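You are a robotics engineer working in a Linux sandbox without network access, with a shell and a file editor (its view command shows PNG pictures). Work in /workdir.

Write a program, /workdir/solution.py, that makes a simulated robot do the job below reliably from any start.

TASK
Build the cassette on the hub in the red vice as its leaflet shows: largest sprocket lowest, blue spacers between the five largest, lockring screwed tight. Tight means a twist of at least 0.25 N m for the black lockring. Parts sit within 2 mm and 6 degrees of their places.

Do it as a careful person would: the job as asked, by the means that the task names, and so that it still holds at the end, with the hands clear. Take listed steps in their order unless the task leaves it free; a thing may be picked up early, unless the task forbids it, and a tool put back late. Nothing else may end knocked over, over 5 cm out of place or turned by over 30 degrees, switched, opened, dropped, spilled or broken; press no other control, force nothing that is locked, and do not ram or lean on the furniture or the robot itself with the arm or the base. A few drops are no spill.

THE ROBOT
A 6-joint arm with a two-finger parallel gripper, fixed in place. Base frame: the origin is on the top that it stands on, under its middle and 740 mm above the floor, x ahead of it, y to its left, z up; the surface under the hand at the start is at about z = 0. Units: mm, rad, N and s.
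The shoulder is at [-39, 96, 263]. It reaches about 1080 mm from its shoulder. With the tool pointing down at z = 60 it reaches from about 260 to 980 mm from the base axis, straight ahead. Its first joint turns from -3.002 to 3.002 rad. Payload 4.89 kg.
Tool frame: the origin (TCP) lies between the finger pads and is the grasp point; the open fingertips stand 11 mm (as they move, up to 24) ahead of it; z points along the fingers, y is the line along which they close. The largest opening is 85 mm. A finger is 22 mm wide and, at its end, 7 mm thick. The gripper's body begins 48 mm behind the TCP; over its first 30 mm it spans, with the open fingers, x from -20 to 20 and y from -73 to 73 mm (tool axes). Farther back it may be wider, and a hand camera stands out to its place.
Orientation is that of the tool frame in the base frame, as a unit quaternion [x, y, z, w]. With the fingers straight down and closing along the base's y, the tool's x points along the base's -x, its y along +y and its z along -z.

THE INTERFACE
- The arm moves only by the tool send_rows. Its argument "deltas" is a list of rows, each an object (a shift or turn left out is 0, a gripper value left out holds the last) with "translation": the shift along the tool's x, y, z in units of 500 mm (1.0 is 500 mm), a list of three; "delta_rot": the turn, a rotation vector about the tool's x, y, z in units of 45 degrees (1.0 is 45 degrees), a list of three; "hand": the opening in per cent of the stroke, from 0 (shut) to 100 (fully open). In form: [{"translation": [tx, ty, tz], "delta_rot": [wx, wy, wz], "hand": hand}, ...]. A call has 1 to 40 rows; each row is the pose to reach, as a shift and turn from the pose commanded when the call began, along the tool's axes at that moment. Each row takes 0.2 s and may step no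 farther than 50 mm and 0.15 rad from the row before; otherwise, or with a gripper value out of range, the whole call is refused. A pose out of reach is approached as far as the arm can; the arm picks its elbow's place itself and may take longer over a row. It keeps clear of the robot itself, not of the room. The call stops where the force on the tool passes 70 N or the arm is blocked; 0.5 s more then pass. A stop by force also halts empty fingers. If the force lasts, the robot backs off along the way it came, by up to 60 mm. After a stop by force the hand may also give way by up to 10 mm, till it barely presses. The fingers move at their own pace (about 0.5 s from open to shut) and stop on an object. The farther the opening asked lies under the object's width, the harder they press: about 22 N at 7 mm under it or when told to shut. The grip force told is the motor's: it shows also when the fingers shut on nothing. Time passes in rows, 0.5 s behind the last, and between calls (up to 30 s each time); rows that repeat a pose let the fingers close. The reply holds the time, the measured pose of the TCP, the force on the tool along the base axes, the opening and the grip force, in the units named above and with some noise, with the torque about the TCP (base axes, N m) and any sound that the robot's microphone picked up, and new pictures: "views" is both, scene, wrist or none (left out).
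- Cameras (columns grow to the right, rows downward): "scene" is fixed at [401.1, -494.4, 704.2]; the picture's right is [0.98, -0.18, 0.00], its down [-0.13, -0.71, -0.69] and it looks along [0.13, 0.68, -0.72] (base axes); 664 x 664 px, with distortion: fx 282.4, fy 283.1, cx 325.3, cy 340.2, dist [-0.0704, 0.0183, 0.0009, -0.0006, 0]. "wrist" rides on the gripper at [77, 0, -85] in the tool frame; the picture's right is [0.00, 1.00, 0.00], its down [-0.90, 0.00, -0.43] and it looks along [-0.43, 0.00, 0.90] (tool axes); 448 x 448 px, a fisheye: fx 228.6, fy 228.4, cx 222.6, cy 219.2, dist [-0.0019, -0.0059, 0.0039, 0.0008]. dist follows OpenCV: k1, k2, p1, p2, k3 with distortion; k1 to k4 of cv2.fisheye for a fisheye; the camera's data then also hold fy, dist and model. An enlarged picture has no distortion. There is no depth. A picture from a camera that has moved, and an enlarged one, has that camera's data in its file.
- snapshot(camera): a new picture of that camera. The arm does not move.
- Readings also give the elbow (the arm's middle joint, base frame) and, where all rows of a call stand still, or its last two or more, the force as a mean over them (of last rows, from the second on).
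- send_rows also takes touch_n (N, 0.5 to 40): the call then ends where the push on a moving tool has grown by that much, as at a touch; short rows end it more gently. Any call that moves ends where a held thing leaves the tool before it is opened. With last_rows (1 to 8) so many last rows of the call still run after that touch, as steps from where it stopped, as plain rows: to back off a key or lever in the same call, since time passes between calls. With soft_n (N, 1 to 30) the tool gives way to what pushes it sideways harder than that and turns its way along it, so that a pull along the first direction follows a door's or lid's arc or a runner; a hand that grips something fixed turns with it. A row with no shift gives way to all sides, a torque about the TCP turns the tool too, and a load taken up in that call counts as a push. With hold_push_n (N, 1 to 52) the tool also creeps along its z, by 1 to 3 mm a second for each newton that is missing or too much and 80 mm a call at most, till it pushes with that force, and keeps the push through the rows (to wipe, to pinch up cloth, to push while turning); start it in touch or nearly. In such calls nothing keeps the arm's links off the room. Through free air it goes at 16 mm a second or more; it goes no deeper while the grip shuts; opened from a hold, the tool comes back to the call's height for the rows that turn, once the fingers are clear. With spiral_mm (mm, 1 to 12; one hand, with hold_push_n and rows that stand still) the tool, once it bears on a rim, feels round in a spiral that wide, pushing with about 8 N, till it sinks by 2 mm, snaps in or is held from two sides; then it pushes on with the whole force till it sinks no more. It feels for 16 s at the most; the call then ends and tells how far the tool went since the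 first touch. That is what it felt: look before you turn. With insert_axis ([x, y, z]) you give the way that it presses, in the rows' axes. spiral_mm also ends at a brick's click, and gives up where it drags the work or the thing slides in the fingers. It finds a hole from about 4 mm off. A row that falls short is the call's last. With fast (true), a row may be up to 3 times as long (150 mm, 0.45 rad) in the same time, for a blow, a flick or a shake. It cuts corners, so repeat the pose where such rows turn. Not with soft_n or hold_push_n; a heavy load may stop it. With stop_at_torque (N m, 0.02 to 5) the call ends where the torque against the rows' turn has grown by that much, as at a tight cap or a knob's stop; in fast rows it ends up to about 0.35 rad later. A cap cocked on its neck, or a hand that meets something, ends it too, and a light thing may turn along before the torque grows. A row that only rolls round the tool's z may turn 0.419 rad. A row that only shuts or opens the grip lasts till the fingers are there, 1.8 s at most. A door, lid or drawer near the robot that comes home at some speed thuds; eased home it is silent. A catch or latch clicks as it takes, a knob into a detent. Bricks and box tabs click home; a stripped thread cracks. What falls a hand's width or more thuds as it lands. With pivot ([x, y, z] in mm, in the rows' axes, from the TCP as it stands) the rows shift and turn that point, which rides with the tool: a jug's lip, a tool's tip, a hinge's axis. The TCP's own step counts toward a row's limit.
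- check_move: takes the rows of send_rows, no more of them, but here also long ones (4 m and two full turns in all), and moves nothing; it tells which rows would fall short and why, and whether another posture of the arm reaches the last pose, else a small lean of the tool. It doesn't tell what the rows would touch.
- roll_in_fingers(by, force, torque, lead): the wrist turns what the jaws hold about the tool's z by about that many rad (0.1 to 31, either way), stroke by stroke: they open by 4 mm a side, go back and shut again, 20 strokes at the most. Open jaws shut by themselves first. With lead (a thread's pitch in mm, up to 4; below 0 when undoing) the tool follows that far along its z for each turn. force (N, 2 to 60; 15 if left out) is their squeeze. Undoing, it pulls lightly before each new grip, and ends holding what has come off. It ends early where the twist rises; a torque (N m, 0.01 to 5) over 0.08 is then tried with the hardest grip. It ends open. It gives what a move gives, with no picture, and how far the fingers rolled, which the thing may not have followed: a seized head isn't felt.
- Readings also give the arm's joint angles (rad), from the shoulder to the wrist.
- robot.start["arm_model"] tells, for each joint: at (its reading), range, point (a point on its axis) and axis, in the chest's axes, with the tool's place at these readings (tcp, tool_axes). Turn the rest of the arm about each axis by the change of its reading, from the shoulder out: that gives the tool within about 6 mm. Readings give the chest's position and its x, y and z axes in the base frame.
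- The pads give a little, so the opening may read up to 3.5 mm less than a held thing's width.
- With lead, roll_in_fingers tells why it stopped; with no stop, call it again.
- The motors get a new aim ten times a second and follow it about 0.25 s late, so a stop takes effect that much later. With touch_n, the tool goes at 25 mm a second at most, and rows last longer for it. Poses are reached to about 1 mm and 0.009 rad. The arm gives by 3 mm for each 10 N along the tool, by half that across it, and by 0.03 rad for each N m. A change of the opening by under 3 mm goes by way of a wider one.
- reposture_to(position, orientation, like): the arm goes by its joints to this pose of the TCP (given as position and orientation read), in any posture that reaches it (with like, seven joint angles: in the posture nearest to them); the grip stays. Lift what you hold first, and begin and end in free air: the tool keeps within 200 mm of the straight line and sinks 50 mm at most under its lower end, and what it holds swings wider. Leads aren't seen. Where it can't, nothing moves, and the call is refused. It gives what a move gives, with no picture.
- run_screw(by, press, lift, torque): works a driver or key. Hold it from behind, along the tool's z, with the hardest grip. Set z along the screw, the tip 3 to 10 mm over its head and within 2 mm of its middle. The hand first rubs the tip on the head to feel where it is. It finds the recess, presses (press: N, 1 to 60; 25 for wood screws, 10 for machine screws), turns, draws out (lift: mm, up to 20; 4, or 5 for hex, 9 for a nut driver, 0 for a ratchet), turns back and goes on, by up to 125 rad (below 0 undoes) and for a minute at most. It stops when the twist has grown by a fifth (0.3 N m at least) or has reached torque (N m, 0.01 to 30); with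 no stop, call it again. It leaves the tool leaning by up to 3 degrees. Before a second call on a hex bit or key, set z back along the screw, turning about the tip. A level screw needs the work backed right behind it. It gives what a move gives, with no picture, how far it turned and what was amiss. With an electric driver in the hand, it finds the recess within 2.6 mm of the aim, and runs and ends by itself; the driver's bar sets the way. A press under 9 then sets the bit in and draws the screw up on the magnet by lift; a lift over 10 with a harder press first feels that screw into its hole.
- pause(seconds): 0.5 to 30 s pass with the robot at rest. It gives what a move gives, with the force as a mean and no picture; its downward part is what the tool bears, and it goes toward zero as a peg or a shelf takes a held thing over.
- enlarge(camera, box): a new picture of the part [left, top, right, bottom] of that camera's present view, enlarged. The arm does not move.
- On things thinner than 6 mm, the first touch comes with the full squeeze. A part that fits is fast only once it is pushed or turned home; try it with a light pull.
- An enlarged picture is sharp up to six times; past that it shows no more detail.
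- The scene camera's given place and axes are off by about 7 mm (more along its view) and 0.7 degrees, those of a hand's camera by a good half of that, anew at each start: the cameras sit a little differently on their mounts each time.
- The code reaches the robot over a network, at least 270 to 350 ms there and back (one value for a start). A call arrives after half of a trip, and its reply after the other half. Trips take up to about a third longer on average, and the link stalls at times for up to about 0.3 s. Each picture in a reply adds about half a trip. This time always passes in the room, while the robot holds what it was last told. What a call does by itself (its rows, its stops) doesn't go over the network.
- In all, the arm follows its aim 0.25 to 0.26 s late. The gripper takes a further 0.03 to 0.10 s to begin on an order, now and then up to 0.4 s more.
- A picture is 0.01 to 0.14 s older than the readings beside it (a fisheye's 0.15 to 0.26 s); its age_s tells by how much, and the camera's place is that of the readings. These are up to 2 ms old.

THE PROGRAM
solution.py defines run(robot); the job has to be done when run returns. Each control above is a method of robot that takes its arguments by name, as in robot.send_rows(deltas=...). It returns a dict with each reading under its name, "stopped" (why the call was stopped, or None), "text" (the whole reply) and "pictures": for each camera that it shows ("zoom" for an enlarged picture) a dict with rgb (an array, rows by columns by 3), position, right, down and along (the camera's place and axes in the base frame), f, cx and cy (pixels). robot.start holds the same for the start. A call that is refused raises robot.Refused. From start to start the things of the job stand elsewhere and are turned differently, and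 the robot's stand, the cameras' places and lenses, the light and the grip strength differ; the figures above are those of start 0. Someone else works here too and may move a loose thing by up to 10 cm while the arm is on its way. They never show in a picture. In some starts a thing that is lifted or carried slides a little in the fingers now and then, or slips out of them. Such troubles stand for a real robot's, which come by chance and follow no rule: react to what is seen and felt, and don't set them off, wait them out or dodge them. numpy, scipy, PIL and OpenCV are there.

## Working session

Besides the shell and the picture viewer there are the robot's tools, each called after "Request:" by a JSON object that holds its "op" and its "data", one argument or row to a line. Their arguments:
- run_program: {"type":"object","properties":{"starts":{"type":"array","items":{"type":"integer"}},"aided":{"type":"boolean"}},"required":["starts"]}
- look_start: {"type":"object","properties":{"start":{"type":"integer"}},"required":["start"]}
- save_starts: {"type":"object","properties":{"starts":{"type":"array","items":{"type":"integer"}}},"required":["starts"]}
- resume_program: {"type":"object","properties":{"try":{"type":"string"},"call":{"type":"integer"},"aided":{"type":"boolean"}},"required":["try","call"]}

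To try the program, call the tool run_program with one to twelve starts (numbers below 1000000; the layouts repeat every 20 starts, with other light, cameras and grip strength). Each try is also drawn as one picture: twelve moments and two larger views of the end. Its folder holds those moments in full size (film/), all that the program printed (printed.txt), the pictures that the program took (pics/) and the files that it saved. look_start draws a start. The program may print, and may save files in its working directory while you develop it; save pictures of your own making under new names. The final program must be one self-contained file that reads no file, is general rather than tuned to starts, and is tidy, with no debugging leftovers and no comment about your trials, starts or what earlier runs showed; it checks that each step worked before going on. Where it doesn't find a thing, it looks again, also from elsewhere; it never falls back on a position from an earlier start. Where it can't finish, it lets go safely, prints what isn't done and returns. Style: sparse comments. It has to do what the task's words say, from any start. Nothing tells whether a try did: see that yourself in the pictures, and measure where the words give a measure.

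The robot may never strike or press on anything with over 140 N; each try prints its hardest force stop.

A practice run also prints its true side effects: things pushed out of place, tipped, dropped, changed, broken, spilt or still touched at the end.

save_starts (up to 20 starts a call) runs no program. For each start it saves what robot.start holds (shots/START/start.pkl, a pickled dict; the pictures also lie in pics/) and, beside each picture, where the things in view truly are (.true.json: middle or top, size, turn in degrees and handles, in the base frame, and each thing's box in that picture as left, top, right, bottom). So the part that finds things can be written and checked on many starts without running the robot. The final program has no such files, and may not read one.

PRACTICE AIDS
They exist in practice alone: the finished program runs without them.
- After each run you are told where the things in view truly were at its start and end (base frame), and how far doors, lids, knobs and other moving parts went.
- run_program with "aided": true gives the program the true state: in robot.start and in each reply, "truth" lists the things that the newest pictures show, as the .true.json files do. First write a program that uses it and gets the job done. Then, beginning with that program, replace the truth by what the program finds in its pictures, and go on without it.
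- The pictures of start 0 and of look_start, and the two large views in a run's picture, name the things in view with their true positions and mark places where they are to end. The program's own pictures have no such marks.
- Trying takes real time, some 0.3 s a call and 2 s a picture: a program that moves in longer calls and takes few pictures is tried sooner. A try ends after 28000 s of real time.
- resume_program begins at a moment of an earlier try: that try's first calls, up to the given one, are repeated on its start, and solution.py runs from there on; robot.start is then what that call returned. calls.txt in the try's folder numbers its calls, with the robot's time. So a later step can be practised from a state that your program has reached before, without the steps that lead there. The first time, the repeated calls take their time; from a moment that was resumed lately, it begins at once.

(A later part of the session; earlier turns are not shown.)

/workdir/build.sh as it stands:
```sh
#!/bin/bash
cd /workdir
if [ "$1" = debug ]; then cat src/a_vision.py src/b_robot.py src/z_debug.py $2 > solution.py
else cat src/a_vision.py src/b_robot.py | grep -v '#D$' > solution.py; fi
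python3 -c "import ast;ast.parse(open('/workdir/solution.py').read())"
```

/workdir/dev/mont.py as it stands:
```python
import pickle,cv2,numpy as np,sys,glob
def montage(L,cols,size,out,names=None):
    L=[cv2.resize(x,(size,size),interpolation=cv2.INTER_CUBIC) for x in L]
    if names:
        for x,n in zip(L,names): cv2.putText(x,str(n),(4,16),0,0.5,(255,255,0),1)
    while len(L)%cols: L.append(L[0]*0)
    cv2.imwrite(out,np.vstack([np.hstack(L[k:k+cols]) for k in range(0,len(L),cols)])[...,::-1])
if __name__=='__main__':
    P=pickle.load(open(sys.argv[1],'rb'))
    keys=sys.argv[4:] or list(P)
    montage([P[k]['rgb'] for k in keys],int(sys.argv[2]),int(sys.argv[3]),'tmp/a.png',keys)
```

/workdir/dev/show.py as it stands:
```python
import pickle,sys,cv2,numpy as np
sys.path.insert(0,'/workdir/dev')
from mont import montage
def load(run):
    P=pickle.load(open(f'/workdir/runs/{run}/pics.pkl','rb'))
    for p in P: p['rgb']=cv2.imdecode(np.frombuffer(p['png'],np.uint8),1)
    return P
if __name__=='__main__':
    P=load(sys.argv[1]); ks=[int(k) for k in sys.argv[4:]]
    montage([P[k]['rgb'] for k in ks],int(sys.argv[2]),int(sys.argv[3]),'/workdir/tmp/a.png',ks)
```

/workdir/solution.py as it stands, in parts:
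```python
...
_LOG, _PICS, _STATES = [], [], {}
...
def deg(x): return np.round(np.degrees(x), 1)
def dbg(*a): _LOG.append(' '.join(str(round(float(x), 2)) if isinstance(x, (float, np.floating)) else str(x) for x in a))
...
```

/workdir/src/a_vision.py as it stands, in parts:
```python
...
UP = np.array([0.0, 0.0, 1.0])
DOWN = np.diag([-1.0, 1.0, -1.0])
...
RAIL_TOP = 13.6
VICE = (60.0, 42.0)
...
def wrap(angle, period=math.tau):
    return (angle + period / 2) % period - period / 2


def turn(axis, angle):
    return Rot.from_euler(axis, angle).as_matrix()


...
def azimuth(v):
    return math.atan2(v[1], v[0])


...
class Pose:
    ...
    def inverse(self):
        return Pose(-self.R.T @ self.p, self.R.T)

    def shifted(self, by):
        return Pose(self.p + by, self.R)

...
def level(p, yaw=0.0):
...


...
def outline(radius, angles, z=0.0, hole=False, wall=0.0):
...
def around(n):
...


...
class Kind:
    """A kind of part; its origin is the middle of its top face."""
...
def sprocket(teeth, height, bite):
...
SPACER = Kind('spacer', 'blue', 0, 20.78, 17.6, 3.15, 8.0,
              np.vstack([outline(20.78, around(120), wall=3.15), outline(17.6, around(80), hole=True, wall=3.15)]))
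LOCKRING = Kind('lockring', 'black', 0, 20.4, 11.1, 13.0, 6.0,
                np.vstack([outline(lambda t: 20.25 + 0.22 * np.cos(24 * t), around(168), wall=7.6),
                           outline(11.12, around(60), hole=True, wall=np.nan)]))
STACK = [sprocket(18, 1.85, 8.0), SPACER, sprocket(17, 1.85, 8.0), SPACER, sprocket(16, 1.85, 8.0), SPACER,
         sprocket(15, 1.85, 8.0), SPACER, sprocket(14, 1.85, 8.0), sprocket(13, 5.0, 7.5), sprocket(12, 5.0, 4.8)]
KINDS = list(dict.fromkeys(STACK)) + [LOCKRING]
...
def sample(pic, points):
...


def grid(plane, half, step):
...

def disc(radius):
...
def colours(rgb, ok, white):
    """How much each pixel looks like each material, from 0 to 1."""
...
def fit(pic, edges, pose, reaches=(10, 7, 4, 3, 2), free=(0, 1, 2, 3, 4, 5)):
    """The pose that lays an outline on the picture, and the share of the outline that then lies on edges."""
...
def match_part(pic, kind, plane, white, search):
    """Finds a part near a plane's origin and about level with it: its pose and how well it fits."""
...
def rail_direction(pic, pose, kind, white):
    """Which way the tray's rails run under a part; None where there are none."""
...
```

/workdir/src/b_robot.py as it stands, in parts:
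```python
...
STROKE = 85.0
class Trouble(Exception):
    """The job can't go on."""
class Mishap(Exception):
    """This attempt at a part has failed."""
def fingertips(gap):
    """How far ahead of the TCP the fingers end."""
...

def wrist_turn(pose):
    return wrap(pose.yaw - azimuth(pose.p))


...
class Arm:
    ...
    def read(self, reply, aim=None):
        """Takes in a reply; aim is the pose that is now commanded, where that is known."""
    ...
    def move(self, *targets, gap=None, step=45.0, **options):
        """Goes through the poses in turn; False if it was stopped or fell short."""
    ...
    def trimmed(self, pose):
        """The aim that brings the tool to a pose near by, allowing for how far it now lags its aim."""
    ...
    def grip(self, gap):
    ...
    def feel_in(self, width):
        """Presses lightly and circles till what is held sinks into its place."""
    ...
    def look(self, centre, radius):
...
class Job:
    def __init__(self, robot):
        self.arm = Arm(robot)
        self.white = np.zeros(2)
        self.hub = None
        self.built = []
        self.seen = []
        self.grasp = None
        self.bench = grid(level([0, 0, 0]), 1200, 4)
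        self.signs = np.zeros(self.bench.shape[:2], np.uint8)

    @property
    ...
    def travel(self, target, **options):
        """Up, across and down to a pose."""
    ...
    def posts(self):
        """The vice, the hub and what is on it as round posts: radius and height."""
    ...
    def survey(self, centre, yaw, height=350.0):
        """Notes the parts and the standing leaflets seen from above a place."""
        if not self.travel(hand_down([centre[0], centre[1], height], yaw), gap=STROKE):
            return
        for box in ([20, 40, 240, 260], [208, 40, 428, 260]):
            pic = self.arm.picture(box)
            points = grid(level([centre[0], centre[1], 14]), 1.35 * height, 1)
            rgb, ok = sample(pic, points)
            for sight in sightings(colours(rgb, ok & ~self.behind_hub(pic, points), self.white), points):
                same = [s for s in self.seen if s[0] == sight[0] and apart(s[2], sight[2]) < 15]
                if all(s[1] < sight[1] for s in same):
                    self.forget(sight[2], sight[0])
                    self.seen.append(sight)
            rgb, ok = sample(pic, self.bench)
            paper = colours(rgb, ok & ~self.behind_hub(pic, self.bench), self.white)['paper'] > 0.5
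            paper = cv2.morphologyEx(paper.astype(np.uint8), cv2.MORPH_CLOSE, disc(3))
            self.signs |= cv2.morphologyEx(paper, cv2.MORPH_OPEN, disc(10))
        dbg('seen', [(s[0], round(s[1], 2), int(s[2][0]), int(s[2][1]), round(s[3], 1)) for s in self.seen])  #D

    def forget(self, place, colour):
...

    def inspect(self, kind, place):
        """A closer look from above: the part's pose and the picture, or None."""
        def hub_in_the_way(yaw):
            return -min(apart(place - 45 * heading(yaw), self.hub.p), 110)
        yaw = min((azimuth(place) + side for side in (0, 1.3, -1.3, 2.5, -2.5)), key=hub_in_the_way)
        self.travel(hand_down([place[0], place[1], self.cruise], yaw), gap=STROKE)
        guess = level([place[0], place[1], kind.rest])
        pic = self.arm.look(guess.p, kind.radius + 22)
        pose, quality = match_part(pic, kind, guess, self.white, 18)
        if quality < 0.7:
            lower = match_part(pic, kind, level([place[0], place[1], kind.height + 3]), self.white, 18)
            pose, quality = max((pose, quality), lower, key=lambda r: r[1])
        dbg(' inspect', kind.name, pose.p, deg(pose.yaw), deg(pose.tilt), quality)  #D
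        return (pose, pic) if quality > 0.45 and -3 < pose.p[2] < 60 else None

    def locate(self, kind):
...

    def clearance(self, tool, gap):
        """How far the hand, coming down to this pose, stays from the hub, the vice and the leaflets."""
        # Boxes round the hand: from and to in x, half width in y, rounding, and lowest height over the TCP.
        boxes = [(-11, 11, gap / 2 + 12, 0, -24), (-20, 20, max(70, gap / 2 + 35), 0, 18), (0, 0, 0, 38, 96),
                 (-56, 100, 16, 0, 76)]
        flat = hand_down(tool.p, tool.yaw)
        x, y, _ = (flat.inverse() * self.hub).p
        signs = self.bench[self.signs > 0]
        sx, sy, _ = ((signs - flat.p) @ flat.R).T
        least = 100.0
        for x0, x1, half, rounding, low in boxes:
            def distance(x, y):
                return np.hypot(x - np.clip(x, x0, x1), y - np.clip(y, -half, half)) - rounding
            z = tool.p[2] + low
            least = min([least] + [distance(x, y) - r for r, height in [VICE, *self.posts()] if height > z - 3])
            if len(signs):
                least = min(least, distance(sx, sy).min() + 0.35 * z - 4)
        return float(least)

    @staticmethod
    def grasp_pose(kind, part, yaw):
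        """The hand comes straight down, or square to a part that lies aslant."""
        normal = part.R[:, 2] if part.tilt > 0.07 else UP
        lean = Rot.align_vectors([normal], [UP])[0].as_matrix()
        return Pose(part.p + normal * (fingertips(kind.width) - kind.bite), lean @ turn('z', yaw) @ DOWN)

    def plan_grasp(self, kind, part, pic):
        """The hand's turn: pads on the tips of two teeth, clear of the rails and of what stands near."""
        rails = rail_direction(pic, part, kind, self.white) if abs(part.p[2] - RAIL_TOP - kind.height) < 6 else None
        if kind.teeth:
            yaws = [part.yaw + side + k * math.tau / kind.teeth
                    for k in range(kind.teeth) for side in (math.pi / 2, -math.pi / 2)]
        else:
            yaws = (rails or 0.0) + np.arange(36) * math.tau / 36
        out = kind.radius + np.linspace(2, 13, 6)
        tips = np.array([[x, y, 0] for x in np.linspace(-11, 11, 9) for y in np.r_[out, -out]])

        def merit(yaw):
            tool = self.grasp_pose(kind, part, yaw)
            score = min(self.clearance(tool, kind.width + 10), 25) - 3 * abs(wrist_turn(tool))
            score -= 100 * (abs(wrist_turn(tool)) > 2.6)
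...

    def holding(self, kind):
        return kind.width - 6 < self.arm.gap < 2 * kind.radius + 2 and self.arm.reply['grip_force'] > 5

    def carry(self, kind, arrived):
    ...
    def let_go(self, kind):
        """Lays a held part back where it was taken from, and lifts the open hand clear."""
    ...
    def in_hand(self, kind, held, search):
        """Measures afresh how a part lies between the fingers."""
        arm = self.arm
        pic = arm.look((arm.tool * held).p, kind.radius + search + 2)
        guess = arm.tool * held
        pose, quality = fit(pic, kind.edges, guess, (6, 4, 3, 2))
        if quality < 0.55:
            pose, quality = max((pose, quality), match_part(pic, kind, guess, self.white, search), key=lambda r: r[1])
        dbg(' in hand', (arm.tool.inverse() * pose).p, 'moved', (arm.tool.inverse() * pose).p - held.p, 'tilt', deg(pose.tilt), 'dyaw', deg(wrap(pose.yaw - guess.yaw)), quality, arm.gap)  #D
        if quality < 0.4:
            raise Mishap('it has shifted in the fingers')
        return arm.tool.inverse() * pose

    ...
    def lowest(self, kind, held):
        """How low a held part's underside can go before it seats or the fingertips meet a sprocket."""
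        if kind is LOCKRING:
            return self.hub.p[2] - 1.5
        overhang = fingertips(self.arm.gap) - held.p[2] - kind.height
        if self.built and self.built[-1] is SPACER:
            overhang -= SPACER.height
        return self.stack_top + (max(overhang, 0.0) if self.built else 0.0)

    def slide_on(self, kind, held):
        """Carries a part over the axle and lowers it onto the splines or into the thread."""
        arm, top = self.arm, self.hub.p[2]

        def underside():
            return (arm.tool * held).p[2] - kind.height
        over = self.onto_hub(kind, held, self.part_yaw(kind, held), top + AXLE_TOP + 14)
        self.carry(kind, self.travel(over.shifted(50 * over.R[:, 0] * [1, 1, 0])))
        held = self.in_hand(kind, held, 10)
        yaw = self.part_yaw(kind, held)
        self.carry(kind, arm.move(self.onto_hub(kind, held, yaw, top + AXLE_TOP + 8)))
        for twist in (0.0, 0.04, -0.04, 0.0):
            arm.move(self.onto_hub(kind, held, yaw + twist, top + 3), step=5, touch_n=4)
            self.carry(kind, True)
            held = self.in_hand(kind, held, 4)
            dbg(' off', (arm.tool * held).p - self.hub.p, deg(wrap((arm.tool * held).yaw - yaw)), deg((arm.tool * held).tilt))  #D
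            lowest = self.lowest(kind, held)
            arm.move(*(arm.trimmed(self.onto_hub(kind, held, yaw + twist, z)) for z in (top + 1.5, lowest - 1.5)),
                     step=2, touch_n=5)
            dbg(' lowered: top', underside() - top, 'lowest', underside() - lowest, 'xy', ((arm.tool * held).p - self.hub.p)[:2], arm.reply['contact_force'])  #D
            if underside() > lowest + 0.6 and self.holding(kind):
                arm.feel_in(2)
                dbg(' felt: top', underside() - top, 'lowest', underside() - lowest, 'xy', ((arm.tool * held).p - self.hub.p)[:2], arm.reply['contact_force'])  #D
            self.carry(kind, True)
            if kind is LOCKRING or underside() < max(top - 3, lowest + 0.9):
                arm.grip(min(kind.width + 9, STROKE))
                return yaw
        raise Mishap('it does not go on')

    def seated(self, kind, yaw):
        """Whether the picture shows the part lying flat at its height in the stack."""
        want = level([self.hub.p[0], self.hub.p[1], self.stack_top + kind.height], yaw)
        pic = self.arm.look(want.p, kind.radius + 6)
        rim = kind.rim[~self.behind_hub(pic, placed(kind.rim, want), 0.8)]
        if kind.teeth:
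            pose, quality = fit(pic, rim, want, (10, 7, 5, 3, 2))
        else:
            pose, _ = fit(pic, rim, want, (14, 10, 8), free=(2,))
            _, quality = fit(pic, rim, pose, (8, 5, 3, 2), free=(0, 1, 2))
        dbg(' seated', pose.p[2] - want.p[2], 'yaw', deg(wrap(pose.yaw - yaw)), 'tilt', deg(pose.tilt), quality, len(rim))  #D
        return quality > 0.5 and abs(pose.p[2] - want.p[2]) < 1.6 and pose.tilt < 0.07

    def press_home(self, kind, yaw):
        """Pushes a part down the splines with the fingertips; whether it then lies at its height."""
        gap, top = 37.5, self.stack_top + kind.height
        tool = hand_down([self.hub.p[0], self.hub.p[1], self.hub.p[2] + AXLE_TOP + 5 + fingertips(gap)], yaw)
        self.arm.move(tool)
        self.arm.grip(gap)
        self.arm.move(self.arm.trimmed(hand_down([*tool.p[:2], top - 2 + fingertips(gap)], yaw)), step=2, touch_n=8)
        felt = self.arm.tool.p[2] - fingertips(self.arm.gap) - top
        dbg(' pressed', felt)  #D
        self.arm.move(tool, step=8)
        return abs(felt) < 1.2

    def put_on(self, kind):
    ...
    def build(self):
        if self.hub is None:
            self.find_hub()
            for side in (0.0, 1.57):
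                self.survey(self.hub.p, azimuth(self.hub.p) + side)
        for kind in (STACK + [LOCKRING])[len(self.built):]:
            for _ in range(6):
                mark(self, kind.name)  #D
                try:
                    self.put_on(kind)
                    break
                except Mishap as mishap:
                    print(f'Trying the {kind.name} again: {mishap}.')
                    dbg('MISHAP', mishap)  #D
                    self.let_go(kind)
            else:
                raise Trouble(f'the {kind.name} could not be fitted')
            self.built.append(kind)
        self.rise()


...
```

```bash
cd /workdir && sed -n '/^== 12/,$p' runs/015_start1/log.txt | cut -c1-170 | grep -v "^seen"; echo; echo ======; grep -n "== spacer" runs/015_start6/log.txt; awk '/== spacer/{n++} n==4||n==5' runs/015_start6/log.txt | cut -c1-170;  awk '/== spacer/{n++} n==1' runs/015_start6/log.txt | cut -c1-170 | head -14
```

```text
== 12-tooth sprocket call 222 t 396.1 [pic 63]
 inspect 12-tooth sprocket [467.38 658.62  20.57] 46.0 0.8 0.99
 plan 136.0 rails 135.4 merit 20.68 [pic 64]
 again [468.11 659.03  19.95] 45.9 0.8 0.97
 gripped 4.6 49.33 34.6 [1.89 0.17 2.24] [-0.8, -1.0, 3.9]
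MISHAP the grip missed
== 12-tooth sprocket call 232 t 415.6 [pic 65]
 inspect 12-tooth sprocket [461.41 652.43   8.81] -256.2 11.0 0.83
 plan -316.2 rails None merit 23.69 [pic 66]
 again [461.07 652.52   6.95] -195.4 10.4 0.51
   stopped: stopped in row 5: the force on the tool changed by as much a [458.3 649.7  22.9] [-0.4, -0.5, 0.2]
 gripped 45.2 49.33 37.0 [-1.17 -0.06  4.12] [-2.0, -1.1, 6.7] [pic 67]
 in hand [ 1.23 -0.04 19.29] moved [ 1.44 -0.04 -1.22] tilt 4.9 dyaw -2.5 0.27 45.2
MISHAP it has shifted in the fingers
   stopped: stopped in row 10: the force on the tool changed by as much  [458.6 650.3  27.6] [-0.5, 0.1, 0.7]
== 12-tooth sprocket call 248 t 449.1 [pic 68]
 inspect 12-tooth sprocket [462.95 652.05   8.7 ] -15.3 10.2 0.77
 plan 44.7 rails None merit 24.11 [pic 69]
 again [463.2  651.88   7.2 ] 44.5 10.2 0.55
   stopped: stopped in row 6: the force on the tool changed by as much a [461.9 650.2  22.9] [0.1, -1.1, -0.2]
   stopped: stopped in row 1: the force on the tool passed its limit at  [460.9 649.8  26.7] [-0.6, -1.2, 3.2]
 gripped 44.8 49.33 36.3 [-0.46  0.17  3.46] [-0.6, -1.2, 3.2] [pic 70]
 in hand [ 1.5  -0.16 18.76] moved [ 0.97 -0.16 -0.98] tilt 1.1 dyaw -0.1 0.25 44.8
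MISHAP it has shifted in the fingers
   stopped: stopped in row 11: the force on the tool changed by as much  [461.8 651.1  27.4] [-0.3, 0.7, 0.5]
== 12-tooth sprocket call 264 t 477.2 [pic 71]
 inspect 12-tooth sprocket [466.21 653.42   8.18] -14.4 9.7 0.76
 plan 45.6 rails None merit 24.54 [pic 72]
 again [466.45 653.5    7.37] 45.4 10.0 0.5
   stopped: stopped in row 5: the force on the tool changed by as much a [465.  651.4  22.8] [-0.5, -0.2, -0.2]
 gripped 40.6 49.33 36.7 [-0.01  1.11  4.77] [-2.3, -2.6, 9.3]
MISHAP the grip missed
== 12-tooth sprocket call 275 t 494.6 [pic 73]
 inspect 12-tooth sprocket [466.01 654.     7.85] -254.0 8.7 0.77
 plan -314.0 rails None merit 24.56 [pic 74]
 again [466.04 654.3    6.39] -223.8 9.3 0.52
   stopped: stopped in row 5: the force on the tool changed by as much a [464.5 652.7  22.6] [-0.5, 0.1, 0.6]
 gripped 45.1 49.33 37.2 [-0.04  0.08  4.12] [-0.2, 0.6, 6.2] [pic 75]
 in hand [ 1.16 -0.39 20.05] moved [ 0.45 -0.39 -0.32] tilt 0.9 dyaw -1.0 0.27 45.1
MISHAP it has shifted in the fingers
   stopped: stopped in row 8: the held thing left the tool; the commande [338.5 665.5 208.9] [0.1, 0.5, -0.2]
   SOUND ['heard: thud']
   stopped: stopped in row 36: the force on the tool changed by as much  [461.5 651.6  25.5] [0.5, 0.5, 0.6]
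== 12-tooth sprocket call 292 t 537.6 [pic 76]
 inspect 12-tooth sprocket [464.44 652.22  18.6 ] 0.0 0.0 0.0 [pic 77]
 inspect 12-tooth sprocket [370.82 752.71  18.6 ] 0.0 0.0 0.0 [pic 78]
 inspect 12-tooth sprocket [483.82 766.71  18.6 ] 0.0 0.0 0.0 [pic 79] [pic 80]
 inspect 12-tooth sprocket [354.2  658.08   6.79] 38.5 8.7 0.67
 plan -21.5 rails None merit -16.5 [pic 84]
 again [353.3  658.68   6.18] -261.6 8.8 0.54
   stopped: stopped in row 5: the force on the tool changed by as much a [355.  660.4  23.8] [0.0, -0.4, 0.9]
 gripped 40.3 49.33 36.5 [0.11 0.72 5.41] [1.1, 0.9, 6.0]
MISHAP the grip missed

======
31:== spacer call 50 t 75.0 [pic 18]
54:== spacer call 85 t 135.8 [pic 28]
75:== spacer call 121 t 193.8 [pic 39]
103:== spacer call 163 t 262.9 [pic 50]
110:== spacer call 171 t 283.2 [pic 52]
117:== spacer call 179 t 298.3 [pic 54]
124:== spacer call 187 t 313.8 [pic 56]
131:== spacer call 195 t 329.1 [pic 58]
138:== spacer call 203 t 344.2 [pic 60]
== spacer call 163 t 262.9 [pic 50]
 inspect spacer [673.64 180.2   17.8 ] -0.8 0.8 0.93
 plan 106.4 rails 106.4 merit -16.99 [pic 51]
 again [673.81 180.06  17.18] -0.9 0.3 0.7
   stopped: stopped in row 5: the force on the tool changed by as much a [674.1 180.3  48.7] [0.2, 0.8, 2.3]
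   stopped: stopped in row 3: the force on the tool changed by as much a [674.  180.5  48.1] [0.9, -0.1, 0.9]
MISHAP the fingers do not get down beside it
== spacer call 171 t 283.2 [pic 52]
 inspect spacer [673.93 180.31  17.7 ] -1.0 0.7 0.92
 plan 106.5 rails 106.5 merit -17.02 [pic 53]
 again [673.84 179.83  17.09] -1.0 0.3 0.72
   stopped: stopped in row 4: the force on the tool changed by as much a [674.5 180.2  48.8] [0.5, -0.4, 1.6]
   stopped: stopped in row 3: the force on the tool changed by as much a [673.5 179.9  48.5] [0.3, -0.4, 1.2]
MISHAP the fingers do not get down beside it
== spacer call 50 t 75.0 [pic 18]
 inspect spacer [797.45  67.23  17.49] -0.6 0.7 0.82
 plan 286.0 rails 106.0 merit 20.87 [pic 19]
 again [798.06  67.55  17.39] -0.8 1.0 0.68
 gripped 41.9 41.56 22.4 [ 0.44 -0.25  0.77] [-0.2, 0.6, 1.8] [pic 20]
 in hand [-0.26  0.11 16.15] moved [-0.53  0.11  1.04] tilt 1.2 dyaw -0.1 0.59 41.9 [pic 21]
 in hand [-0.33  0.07 16.22] moved [-0.07 -0.04  0.07] tilt 0.1 dyaw -0.6 0.61 41.9
 off [ 0.98 -0.41  6.13] -0.4 0.1
 lowered: top -24.95 lowest -0.32 xy [-0.66 -0.37] [0.4, 0.3, 1.9] [pic 22]
 seated -1.56 yaw 0.0 tilt 0.0 0.77 69
== 17-tooth sprocket call 67 t 104.6 [pic 23]
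 inspect 17-tooth sprocket [447.64 193.57  16.51] 12.7 0.9 0.99
 plan 102.7 rails 101.9 merit 20.79 [pic 24]
 again [448.32 193.46  15.58] 12.7 0.7 0.97
```

```bash
cd /workdir && python3 - <<'EOF'
import sys; sys.path.insert(0,'dev')
from show import load
from mont import montage
A=load('015_start1'); B=load('015_start6')
montage([A[k]['rgb'] for k in (63,64,65,66,67,84)]+[B[k]['rgb'] for k in (50,51,10)],3,400,'tmp/a.png',['A63','A64','A65','A66','A67','A84','B50','B51','B10'])
EOF
grep -E "gripped|in hand" runs/015_start1/log.txt | cut -c1-150 | head -32; grep -A3 "^229\|^228" runs/015_start1/calls.txt | head
```

```text
 gripped 73.7 73.99 37.1 [-0.83  0.06  0.86] [1.2, 0.0, 3.3] [pic 15]
 in hand [ 0.55 -0.18  8.01] moved [-0.02 -0.18  0.23] tilt 0.3 dyaw -0.0 0.87 73.7 [pic 16]
 in hand [-0.01 -0.14  6.5 ] moved [-0.57  0.04 -1.5 ] tilt 3.4 dyaw -1.3 0.91 73.7
 gripped 41.6 41.56 36.6 [-0.24 -0.85  0.24] [0.4, -0.8, 0.0] [pic 20]
 in hand [-0.72 -0.06 15.62] moved [-0.14 -0.06  1.04] tilt 0.6 dyaw -1.3 0.57 41.6 [pic 21]
 in hand [-0.38 -0.04 14.9 ] moved [ 0.33  0.02 -0.72] tilt 1.6 dyaw 0.6 0.62 41.6
 gripped 70.3 69.9 36.4 [-0.17 -1.19 -0.46] [0.4, -1.3, 2.2] [pic 25]
 in hand [-0.77 -0.17  7.66] moved [-0.05 -0.17 -0.1 ] tilt 1.3 dyaw -0.1 0.89 70.3 [pic 26]
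 in hand [-0.78 -0.16  7.64] moved [-0.01  0.01 -0.01] tilt 0.0 dyaw 0.0 0.9 70.3
 gripped 42.0 41.56 36.5 [0.76 0.32 1.38] [0.2, -0.4, 1.7] [pic 30]
 in hand [-1.01 -0.09 17.09] moved [-0.61 -0.09  1.38] tilt 1.0 dyaw 0.3 0.57 42.0 [pic 31]
 in hand [-0.86 -0.06 16.69] moved [ 0.14  0.02 -0.4 ] tilt 1.0 dyaw 0.2 0.63 42.0
 gripped 66.1 65.81 37.0 [ 0.76 -0.71 -0.14] [-0.2, 1.3, 0.3] [pic 35]
 in hand [-0.98 -0.17  9.41] moved [ 0.04 -0.17  0.16] tilt 0.7 dyaw -0.1 0.92 66.1 [pic 36]
 in hand [-0.98 -0.14  9.4 ] moved [ 0.01  0.02 -0.01] tilt 0.2 dyaw 0.0 0.92 66.1
 gripped 42.0 41.56 36.0 [0.31 0.69 0.37] [0.5, -0.1, 0.3] [pic 40]
 in hand [-0.12 -0.07 15.41] moved [-0.41 -0.07  0.7 ] tilt 1.3 dyaw 0.6 0.56 42.0 [pic 41]
 in hand [-0.03 -0.07 15.17] moved [ 0.09  0.01 -0.23] tilt 1.0 dyaw 0.4 0.61 42.0
 gripped 61.9 61.71 36.7 [0.18 0.54 1.79] [-0.4, -1.3, 3.0] [pic 45]
 in hand [ 0.24 -0.17 12.24] moved [-0.07 -0.17 -0.02] tilt 0.3 dyaw 0.0 0.95 61.9 [pic 46]
 in hand [ 0.2  -0.16 12.32] moved [-0.04  0.01  0.07] tilt 0.3 dyaw -0.0 0.92 61.9
 gripped 42.2 41.56 36.8 [ 0.2  -0.08  0.08] [0.0, -0.7, -0.3] [pic 50]
 in hand [-0.33 -0.1  15.33] moved [-0.21 -0.1   0.91] tilt 1.2 dyaw 0.4 0.6 42.2 [pic 51]
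 in hand [-0.14 -0.02 14.85] moved [ 0.19  0.08 -0.48] tilt 0.7 dyaw 0.2 0.61 42.2
 gripped 57.9 57.59 36.7 [ 0.7  -0.56 -1.05] [-0.5, 0.3, 0.2] [pic 55]
 in hand [-0.6  -0.16 10.58] moved [ 0.28 -0.16  0.19] tilt 0.5 dyaw -0.0 0.96 57.9 [pic 56]
 in hand [-0.6  -0.15 10.62] moved [0.   0.   0.04] tilt 0.1 dyaw 0.0 0.93 57.9
 gripped 53.8 53.47 36.4 [-0.69  0.07  0.42] [-0.1, -0.1, 0.4] [pic 60]
 in hand [ 0.56 -0.16 13.51] moved [ 0.09 -0.16  0.26] tilt 1.0 dyaw -0.0 0.93 53.8 [pic 61]
 in hand [ 0.58 -0.12 13.41] moved [ 0.03  0.03 -0.1 ] tilt 0.1 dyaw 0.0 0.94 53.8
 gripped 4.6 49.33 34.6 [1.89 0.17 2.24] [-0.8, -1.0, 3.9]
 gripped 45.2 49.33 37.0 [-1.17 -0.06  4.12] [-2.0, -1.1, 6.7] [pic 67]
228 408.3 s send_rows
229 409.9 s send_rows
230 412.0 s send_rows
231 413.9 s send_rows
232 415.6 s send_rows
```

View /workdir/tmp/a.png

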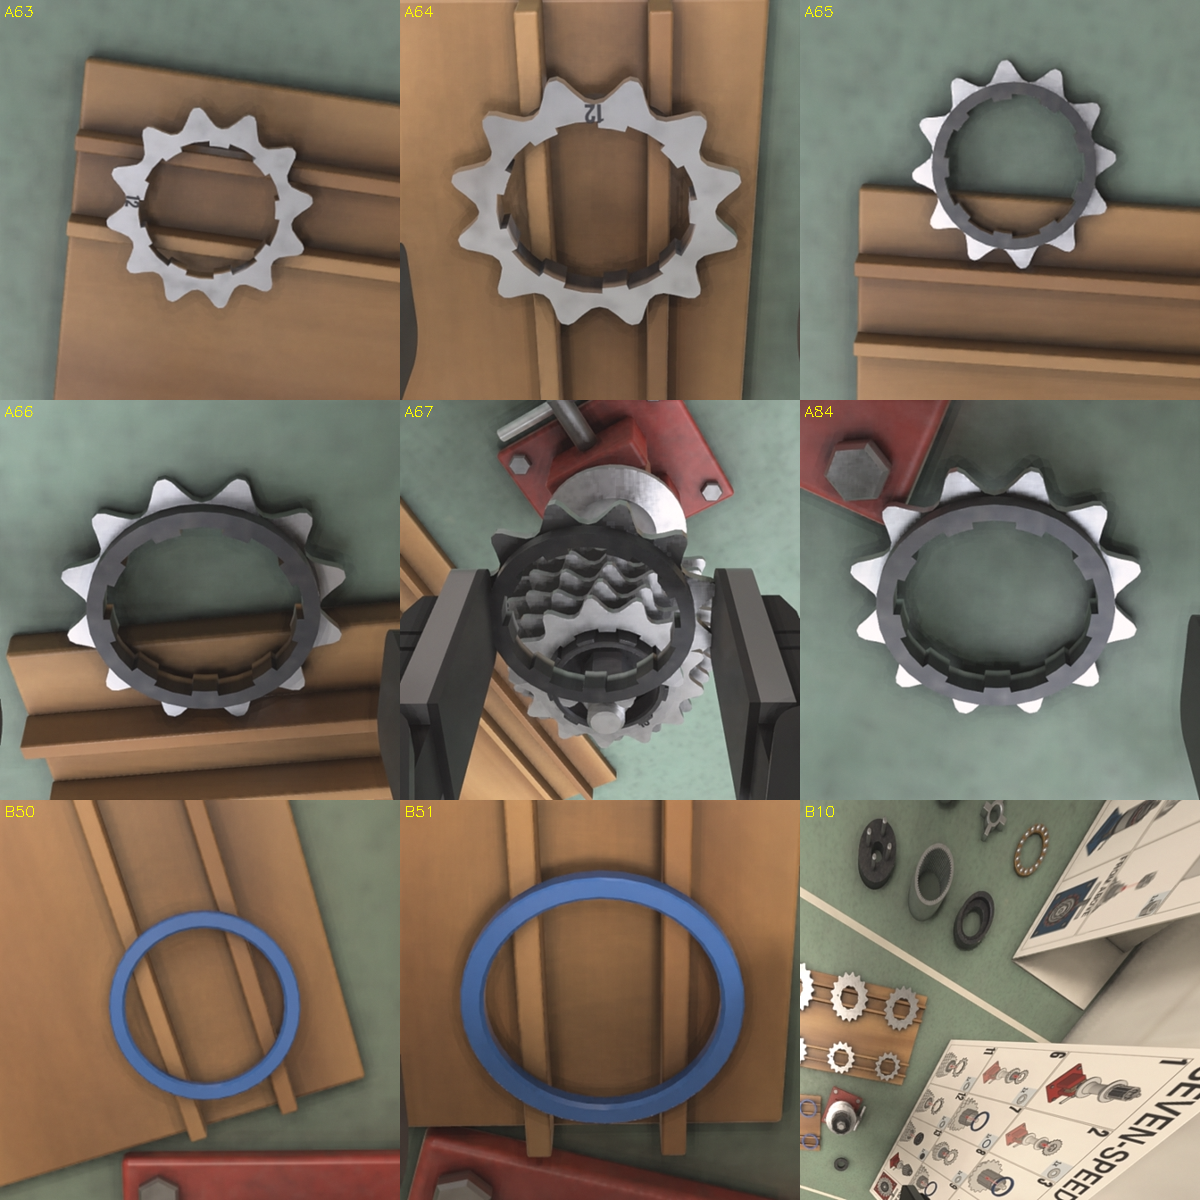

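```bash
cd /workdir && python3 - <<'EOF'
s=open('src/a_vision.py').read()
s=s.replace("sprocket(13, 5.0, 7.5), sprocket(12, 5.0, 4.8)]","sprocket(13, 5.0, 8.0), sprocket(12, 5.0, 6.8)]")
s=s.replace("LOCKRING = Kind('lockring', 'black', 0, 20.4, 11.1, 13.0, 6.0,","LOCKRING = Kind('lockring', 'black', 0, 20.4, 11.1, 13.0, 8.0,")
open('src/a_vision.py','w').write(s)

s=open('src/b_robot.py').read()
s=s.replace('''def wrist_turn(pose):''','''def hand_hull(gap):
    """Points round the fingers, their links, the palm and the camera's bracket, in the tool's frame."""
    def box(x0, x1, y, *zs):
        t = np.linspace(0, 1, 25)[:, None]
        corners = np.array([[x0, -y], [x1, -y], [x1, y], [x0, y], [x0, -y]])
        ring = np.vstack([a + t * (b - a) for a, b in zip(corners, corners[1:])])
        return [np.column_stack([ring, np.full(len(ring), z)]) for z in zs]
    palm = [outline(38.0, around(36), z)[:, :3] for z in (-96, -130)]
    return np.vstack(box(-11, 11, gap / 2 + 12, 24, 0) + box(-20, 20, max(70, gap / 2 + 35), -18, -55, -90)
                     + box(-56, 100, 16, -76, -120) + palm)


def wrist_turn(pose):''')

old=s[s.index("    def clearance(self"):s.index("    def holding(self")]
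new='''    def clearance(self, tool, gap):
        """How far the hand, coming down to this pose, stays from the hub, the vice, the leaflets and the bench."""
        hull = hand_hull(gap) @ tool.R.T + tool.p
        hull = hull[np.linalg.norm(hull - tool.p, axis=1) > 0]
        off = np.hypot(*(hull - self.hub.p)[:, :2].T)
        least = min(np.min(off[hull[:, 2] < height + 3] - r, initial=100) for r, height in [VICE, *self.posts()])
        room = ndi.map_coordinates(self.room, ((hull - self.bench[0, 0])[:, 1::-1] / 4).T, order=1, mode='nearest')
        return float(min(least, (room + 0.35 * hull[:, 2].clip(0) - 4).min()))

    @staticmethod
    def grasp_pose(kind, part, yaw, lean):
        """The hand stands square to the part, but for a lean about the line along which it closes."""
        normal = part.R[:, 2] if part.tilt > 0.07 else UP
        R = Rot.align_vectors([normal], [UP])[0].as_matrix() @ turn('z', yaw) @ DOWN @ turn('y', lean)
        bite = kind.bite - 7 * abs(math.sin(lean))
        return Pose(part.p - normal * bite - R[:, 2] * fingertips(kind.width) - R[:, 0] * 4 * math.sin(lean), R)

    def plan_grasp(self, kind, part, pic):
        """The hand's turn and lean: pads on the tips of two teeth, clear of the rails and of what stands near."""
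        rails = rail_direction(pic, part, kind, self.white) if abs(part.p[2] - RAIL_TOP - kind.height) < 6 else None
        if kind.teeth:
            yaws = [part.yaw + side + k * math.tau / kind.teeth
                    for k in range(kind.teeth) for side in (math.pi / 2, -math.pi / 2)]
        else:
            yaws = (rails or 0.0) + np.arange(36) * math.tau / 36
        out = kind.radius + np.linspace(2, 13, 6)
        tips = np.array([[x, y, 0] for x in np.linspace(-11, 11, 9) for y in np.r_[out, -out]])

        def merit(plan):
            yaw, lean = plan
            tool = self.grasp_pose(kind, part, yaw, lean)
            clearance = self.clearance(tool, kind.width + 10)
            score = min(clearance, 20) + 3 * min(clearance - 6, 0) - 45 * abs(lean) - 3 * abs(wrist_turn(tool))
            score -= 100 * (abs(wrist_turn(tool)) > 2.6)
            if kind.teeth:
                score -= 15 * (abs(wrap(yaw + self.hub.yaw - part.yaw - azimuth(self.hub.p))) > 2.4)
            if rails is not None:
                off = abs(wrap(yaw - rails, math.pi))
                score -= 5 * off + 10 * max(0.0, 14 - (kind.width / 2 * math.cos(off) - 11 * math.sin(off)))
            under = colours(*sample(pic, (tips @ turn('z', yaw).T + part.p)[None]), self.white)
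            return score - 30 * (1 - (under['bench'] + under['wood']).mean())
        plans = sorted(((yaw, lean) for yaw in yaws for lean in (0, 0.2, -0.2, 0.35, -0.35)), key=merit, reverse=True)
        for plan in plans[:12]:
            if self.arm.reaches(self.grasp_pose(kind, part, *plan)):
                dbg(' plan', deg(plan[0]), plan[1], 'rails', None if rails is None else deg(rails), 'merit', merit(plan), 'clear', self.clearance(self.grasp_pose(kind, part, *plan), kind.width + 10))  #D
                return plan
        raise Trouble(f'the {kind.name} is out of reach')

    def pick(self, kind):
        """Takes up a part and gives its pose in the hand."""
        arm = self.arm
        part, pic = self.locate(kind)
        plan = self.plan_grasp(kind, part, pic)
        opening = min(kind.width + 10, STROKE)
        grasp = self.grasp_pose(kind, part, *plan)
        self.travel(grasp.shifted(UP * (self.cruise - grasp.p[2])), gap=opening)
        guard = {'touch_n': 8} if self.clearance(grasp, opening) < 8 else {}
        if not arm.move(grasp.shifted(25 * UP), **guard):
            raise Mishap('the way to it is blocked')
        seen, quality = self.refit(arm.look(part.p, kind.radius + 8), kind, part, 6)
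        dbg(' again', seen.p, deg(seen.yaw), deg(seen.tilt), quality)  #D
        if quality < 0.4 or (kind.teeth and abs(wrap(seen.yaw - part.yaw, math.tau / kind.teeth)) > 0.06):
            raise Mishap('it has moved')
        self.grasp = grasp = self.grasp_pose(kind, seen, *plan)
        # The fingers reach farther as they shut, so close to the ground the open ones first feel for it.
        low = seen.p[2] < kind.rest - 3 or seen.tilt > 0.07
        if low:
            opening = kind.width + 6
        growth = fingertips(kind.width) - fingertips(opening)
        arm.move(grasp.shifted(9 * UP), step=5, touch_n=4, gap=opening)
        for _ in range(3):
            reached = arm.move(arm.trimmed(grasp.shifted(-growth * low * UP)), step=2, touch_n=4)
            miss = grasp.R.T @ (arm.tool.p - grasp.p)
            if low or not reached or (abs(miss[2]) < 0.7 and abs(miss).max() < 1.6):
                break
        dbg(' down', miss, reached)  #D
        if not reached and miss[2] + kind.bite - growth < 0.8:
            raise Mishap('the fingers do not get down beside it')
        if low or not reached:
            arm.move(arm.aim.shifted(growth * UP), step=2)
        arm.grip(0)
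        dbg(' gripped', arm.gap, kind.width, arm.reply['grip_force'], arm.tool.p - grasp.p, arm.reply['contact_force'])  #D
        if not self.holding(kind):
            arm.grip(opening)
            raise Mishap('the grip missed')
        self.forget(part.p, kind.colour)
        held = arm.tool.inverse() * seen
        held.p[1] = 0.0
        self.carry(kind, arm.move(arm.aim.shifted(12 * UP), step=4))
        return held

'''
new=new.replace("        hull = hull[np.linalg.norm(hull - tool.p, axis=1) > 0]\n","").replace("the vice, the leaflets and the bench.","the vice and the leaflets.")
s=s.replace(old,new)
s=s.replace("        self.signs = np.zeros(self.bench.shape[:2], np.uint8)\n","        self.room = np.full(self.bench.shape[:2], 999.0)\n")
s=s.replace("            self.signs |= cv2.morphologyEx(paper, cv2.MORPH_OPEN, disc(10))\n","""            paper = cv2.morphologyEx(paper, cv2.MORPH_OPEN, disc(10))
            self.room = np.minimum(self.room, 4 * cv2.distanceTransform(1 - paper, cv2.DIST_L2, 3))
""")
s=s.replace('''    def inspect(self, kind, place):''','''    def refit(self, pic, kind, guess, search):
        """A part's pose near a close guess, and how well it fits."""
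        found = fit(pic, kind.edges, guess, (8, 5, 3, 2))
        if found[1] < (0.75 if kind.teeth else 0.55):
            found = max(found, match_part(pic, kind, guess, self.white, search), key=lambda r: r[1])
        return found

    def inspect(self, kind, place):''')
old=s[s.index("        pic = arm.look((arm.tool * held).p, kind.radius + search + 2)"):s.index("        dbg(' in hand'")]
new='''        pic = arm.look((arm.tool * held).p, kind.radius + search + 2)
        guess = arm.tool * held
        pose, quality = self.refit(pic, kind, guess, search)
'''
s=s.replace(old,new)
s=s.replace('''        overhang = fingertips(self.arm.gap) - held.p[2] - kind.height
''','''        corners = np.array([[x, y * self.arm.gap / 2, fingertips(self.arm.gap)] for x in (-11, 11) for y in (-1, 1)])
        overhang = -((corners - held.p) @ held.R[:, 2]).min() - kind.height
''')
s=s.replace("            return self.hub.p[2] - 1.5\n","            return self.hub.p[2] - 1.0\n")
old=s[s.index("            if underside() > lowest + 0.6 and"):s.index("        raise Mishap('it does not go on')")]
new='''            if underside() > min(lowest + 0.6, top - 2) and self.holding(kind):
                arm.feel_in(2)
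                dbg(' felt: top', underside() - top, 'lowest', underside() - lowest, 'xy', ((arm.tool * held).p - self.hub.p)[:2], arm.reply['contact_force'])  #D
            if lowest + 1.5 < underside() < top - 3 and self.holding(kind):
                arm.move(arm.aim.shifted((lowest - 1 - underside()) * UP), step=2, touch_n=8)
                dbg(' pushed: lowest', underside() - lowest)  #D
            self.carry(kind, True)
            if kind is LOCKRING or underside() < max(top - 3, lowest + 0.5):
                arm.grip(min(kind.width + 9, STROKE))
                return yaw
'''
s=s.replace(old,new)
s=s.replace("return quality > 0.5 and abs(pose.p[2] - want.p[2]) < 1.6 and pose.tilt < 0.07","return quality > 0.5 and -2.5 < pose.p[2] - want.p[2] < 1.0 and pose.tilt < 0.07")
s=s.replace("        return abs(felt) < 1.2\n","        return -2.2 < felt < 0.5\n")
open('src/b_robot.py','w').write(s)
EOF
./build.sh debug
cat > dev/t3.py <<'EOF'
import sys,time; sys.path.insert(0,'dev')
exec(open('solution.py').read())
from show import load
P=load('015_start6')
class A:
    def reaches(self,p): return True
job=Job.__new__(Job); job.hub=level([649.39,257.89,147.68]); job.arm=A(); job.white=np.array([.06,-.05]); job.built=STACK[:7]
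job.bench=grid(level([0,0,0]),1200,4); job.room=np.full(job.bench.shape[:2],999.)
part=level([673.64,180.2,17.8])
t=time.time(); plan=job.plan_grasp(SPACER,part,P[50]); print(plan,_LOG[-1],time.time()-t)
g=job.grasp_pose(SPACER,part,*plan); print(g.p, (g.inverse()*part).p, fingertips(41.5))
for lean in (0,.2,-.2,.35,-.35): print(lean, job.clearance(job.grasp_pose(SPACER,part,plan[0],lean),52))
EOF
python3 dev/t3.py; grep -h "seated" runs/015_*/log.txt | cut -c1-60 | paste - - - 
```

```text
(np.float64(1.8577244281768799), -0.2)  plan 106.4 -0.2 rails 106.4 merit -4.57 clear 9.24 0.12095308303833008
[675.12 175.2   32.93] [-2.11  0.   15.86] 22.34997729336498
0 -12.191332542936124
0.2 -31.391126017426792
-0.2 9.24120212185715
0.35 -33.123379485143126
-0.35 11.774728433211465
 seated -0.68 yaw -0.6 tilt 0.1 0.97 162	 seated -1.01 yaw 0.0 tilt 0.0 0.74 70	 seated -0.84 yaw -0.3 tilt 2.0 0.61 150
 seated -1.79 yaw 0.0 tilt 0.0 0.81 70	 seated -0.78 yaw 0.1 tilt 1.9 0.59 139	 seated -1.4 yaw 0.0 tilt 0.0 0.86 70
 seated -0.68 yaw -0.0 tilt 1.7 0.56 138	 seated -1.92 yaw 0.0 tilt 0.0 0.8 70	 seated -1.33 yaw -0.5 tilt 2.3 0.6 136
 seated -1.34 yaw 0.3 tilt 2.0 0.61 145	 seated -0.38 yaw 0.0 tilt 0.0 0.85 161	 seated 0.01 yaw 0.0 tilt 0.0 0.78 69
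 seated -0.49 yaw -0.3 tilt 2.2 0.62 150	 seated -0.8 yaw 0.0 tilt 0.0 0.89 70	 seated -0.56 yaw -0.3 tilt 1.6 0.64 140
 seated -0.95 yaw 0.0 tilt 0.0 0.89 70	 seated -0.48 yaw 0.2 tilt 0.1 0.89 141	 seated -0.72 yaw 0.0 tilt 0.0 0.86 70
 seated -1.23 yaw 1.1 tilt 1.9 0.64 142	 seated -1.39 yaw 0.1 tilt 1.8 0.59 144	 seated -0.48 yaw 0.4 tilt 1.4 0.55 144
 seated -0.46 yaw -0.1 tilt 0.1 0.94 160	 seated -0.42 yaw 0.0 tilt 0.0 0.87 69	 seated -0.68 yaw 0.0 tilt 1.8 0.62 149
 seated 0.36 yaw 0.0 tilt 0.0 0.9 68	 seated -0.66 yaw -0.5 tilt 2.0 0.61 139	 seated -0.66 yaw 0.0 tilt 0.0 0.96 68
 seated -0.78 yaw 0.5 tilt 1.5 0.59 141	 seated -0.98 yaw 0.0 tilt 0.0 0.87 70	 seated -1.32 yaw 1.1 tilt 1.9 0.6 138
 seated -1.37 yaw 0.3 tilt 1.8 0.62 146	 seated -1.28 yaw 0.0 tilt 1.8 0.64 144	 seated -0.52 yaw 0.1 tilt 0.1 0.92 159
 seated -1.56 yaw 0.0 tilt 0.0 0.77 69	 seated -0.59 yaw -0.4 tilt 1.5 0.64 151	 seated -1.01 yaw 0.0 tilt 0.0 0.83 70
 seated -0.82 yaw -0.0 tilt 1.9 0.6 139	 seated -1.69 yaw 0.0 tilt 0.0 0.8 69	 seated -0.78 yaw -0.2 tilt 0.1 0.9 141
```

```bash
cd /workdir && python3 - <<'EOF'
s=open('src/b_robot.py').read()
s=s.replace(" - R[:, 0] * 4 * math.sin(lean), R)",", R)")
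s=s.replace("return quality > 0.5 and -2.5","return quality > 0.42 and -2.5")
s=s.replace("""                    self.let_go(kind)
""","""                    self.let_go(kind)
                    if 'slipped' in str(mishap):
                        self.seen = []
""")
open('src/b_robot.py','w').write(s)
EOF
./build.sh debug
cat > dev/sum.sh <<'EOF'
#!/bin/bash
cd /workdir
for d in runs/$1_*; do echo "#### $d $(tail -1 $d/printed.txt | cut -c1-100) | grip $(grep -m1 gripped $d/log.txt | cut -d' ' -f5) felt $(grep -c felt $d/log.txt) | $(grep rolled $d/log.txt | awk '{printf "%s/%s/%s ", $2,$3,$4}') ring $(grep ' ring' $d/log.txt | tail -1 | cut -c7-40)"; awk '/^==/{p=$2} /MISHAP|SOUND|pressed|pushed|passed its limit|blocked/{print "    ",p,$0}' $d/log.txt | cut -c1-140; done
EOF
chmod +x dev/sum.sh
```

```text
(no output)
```

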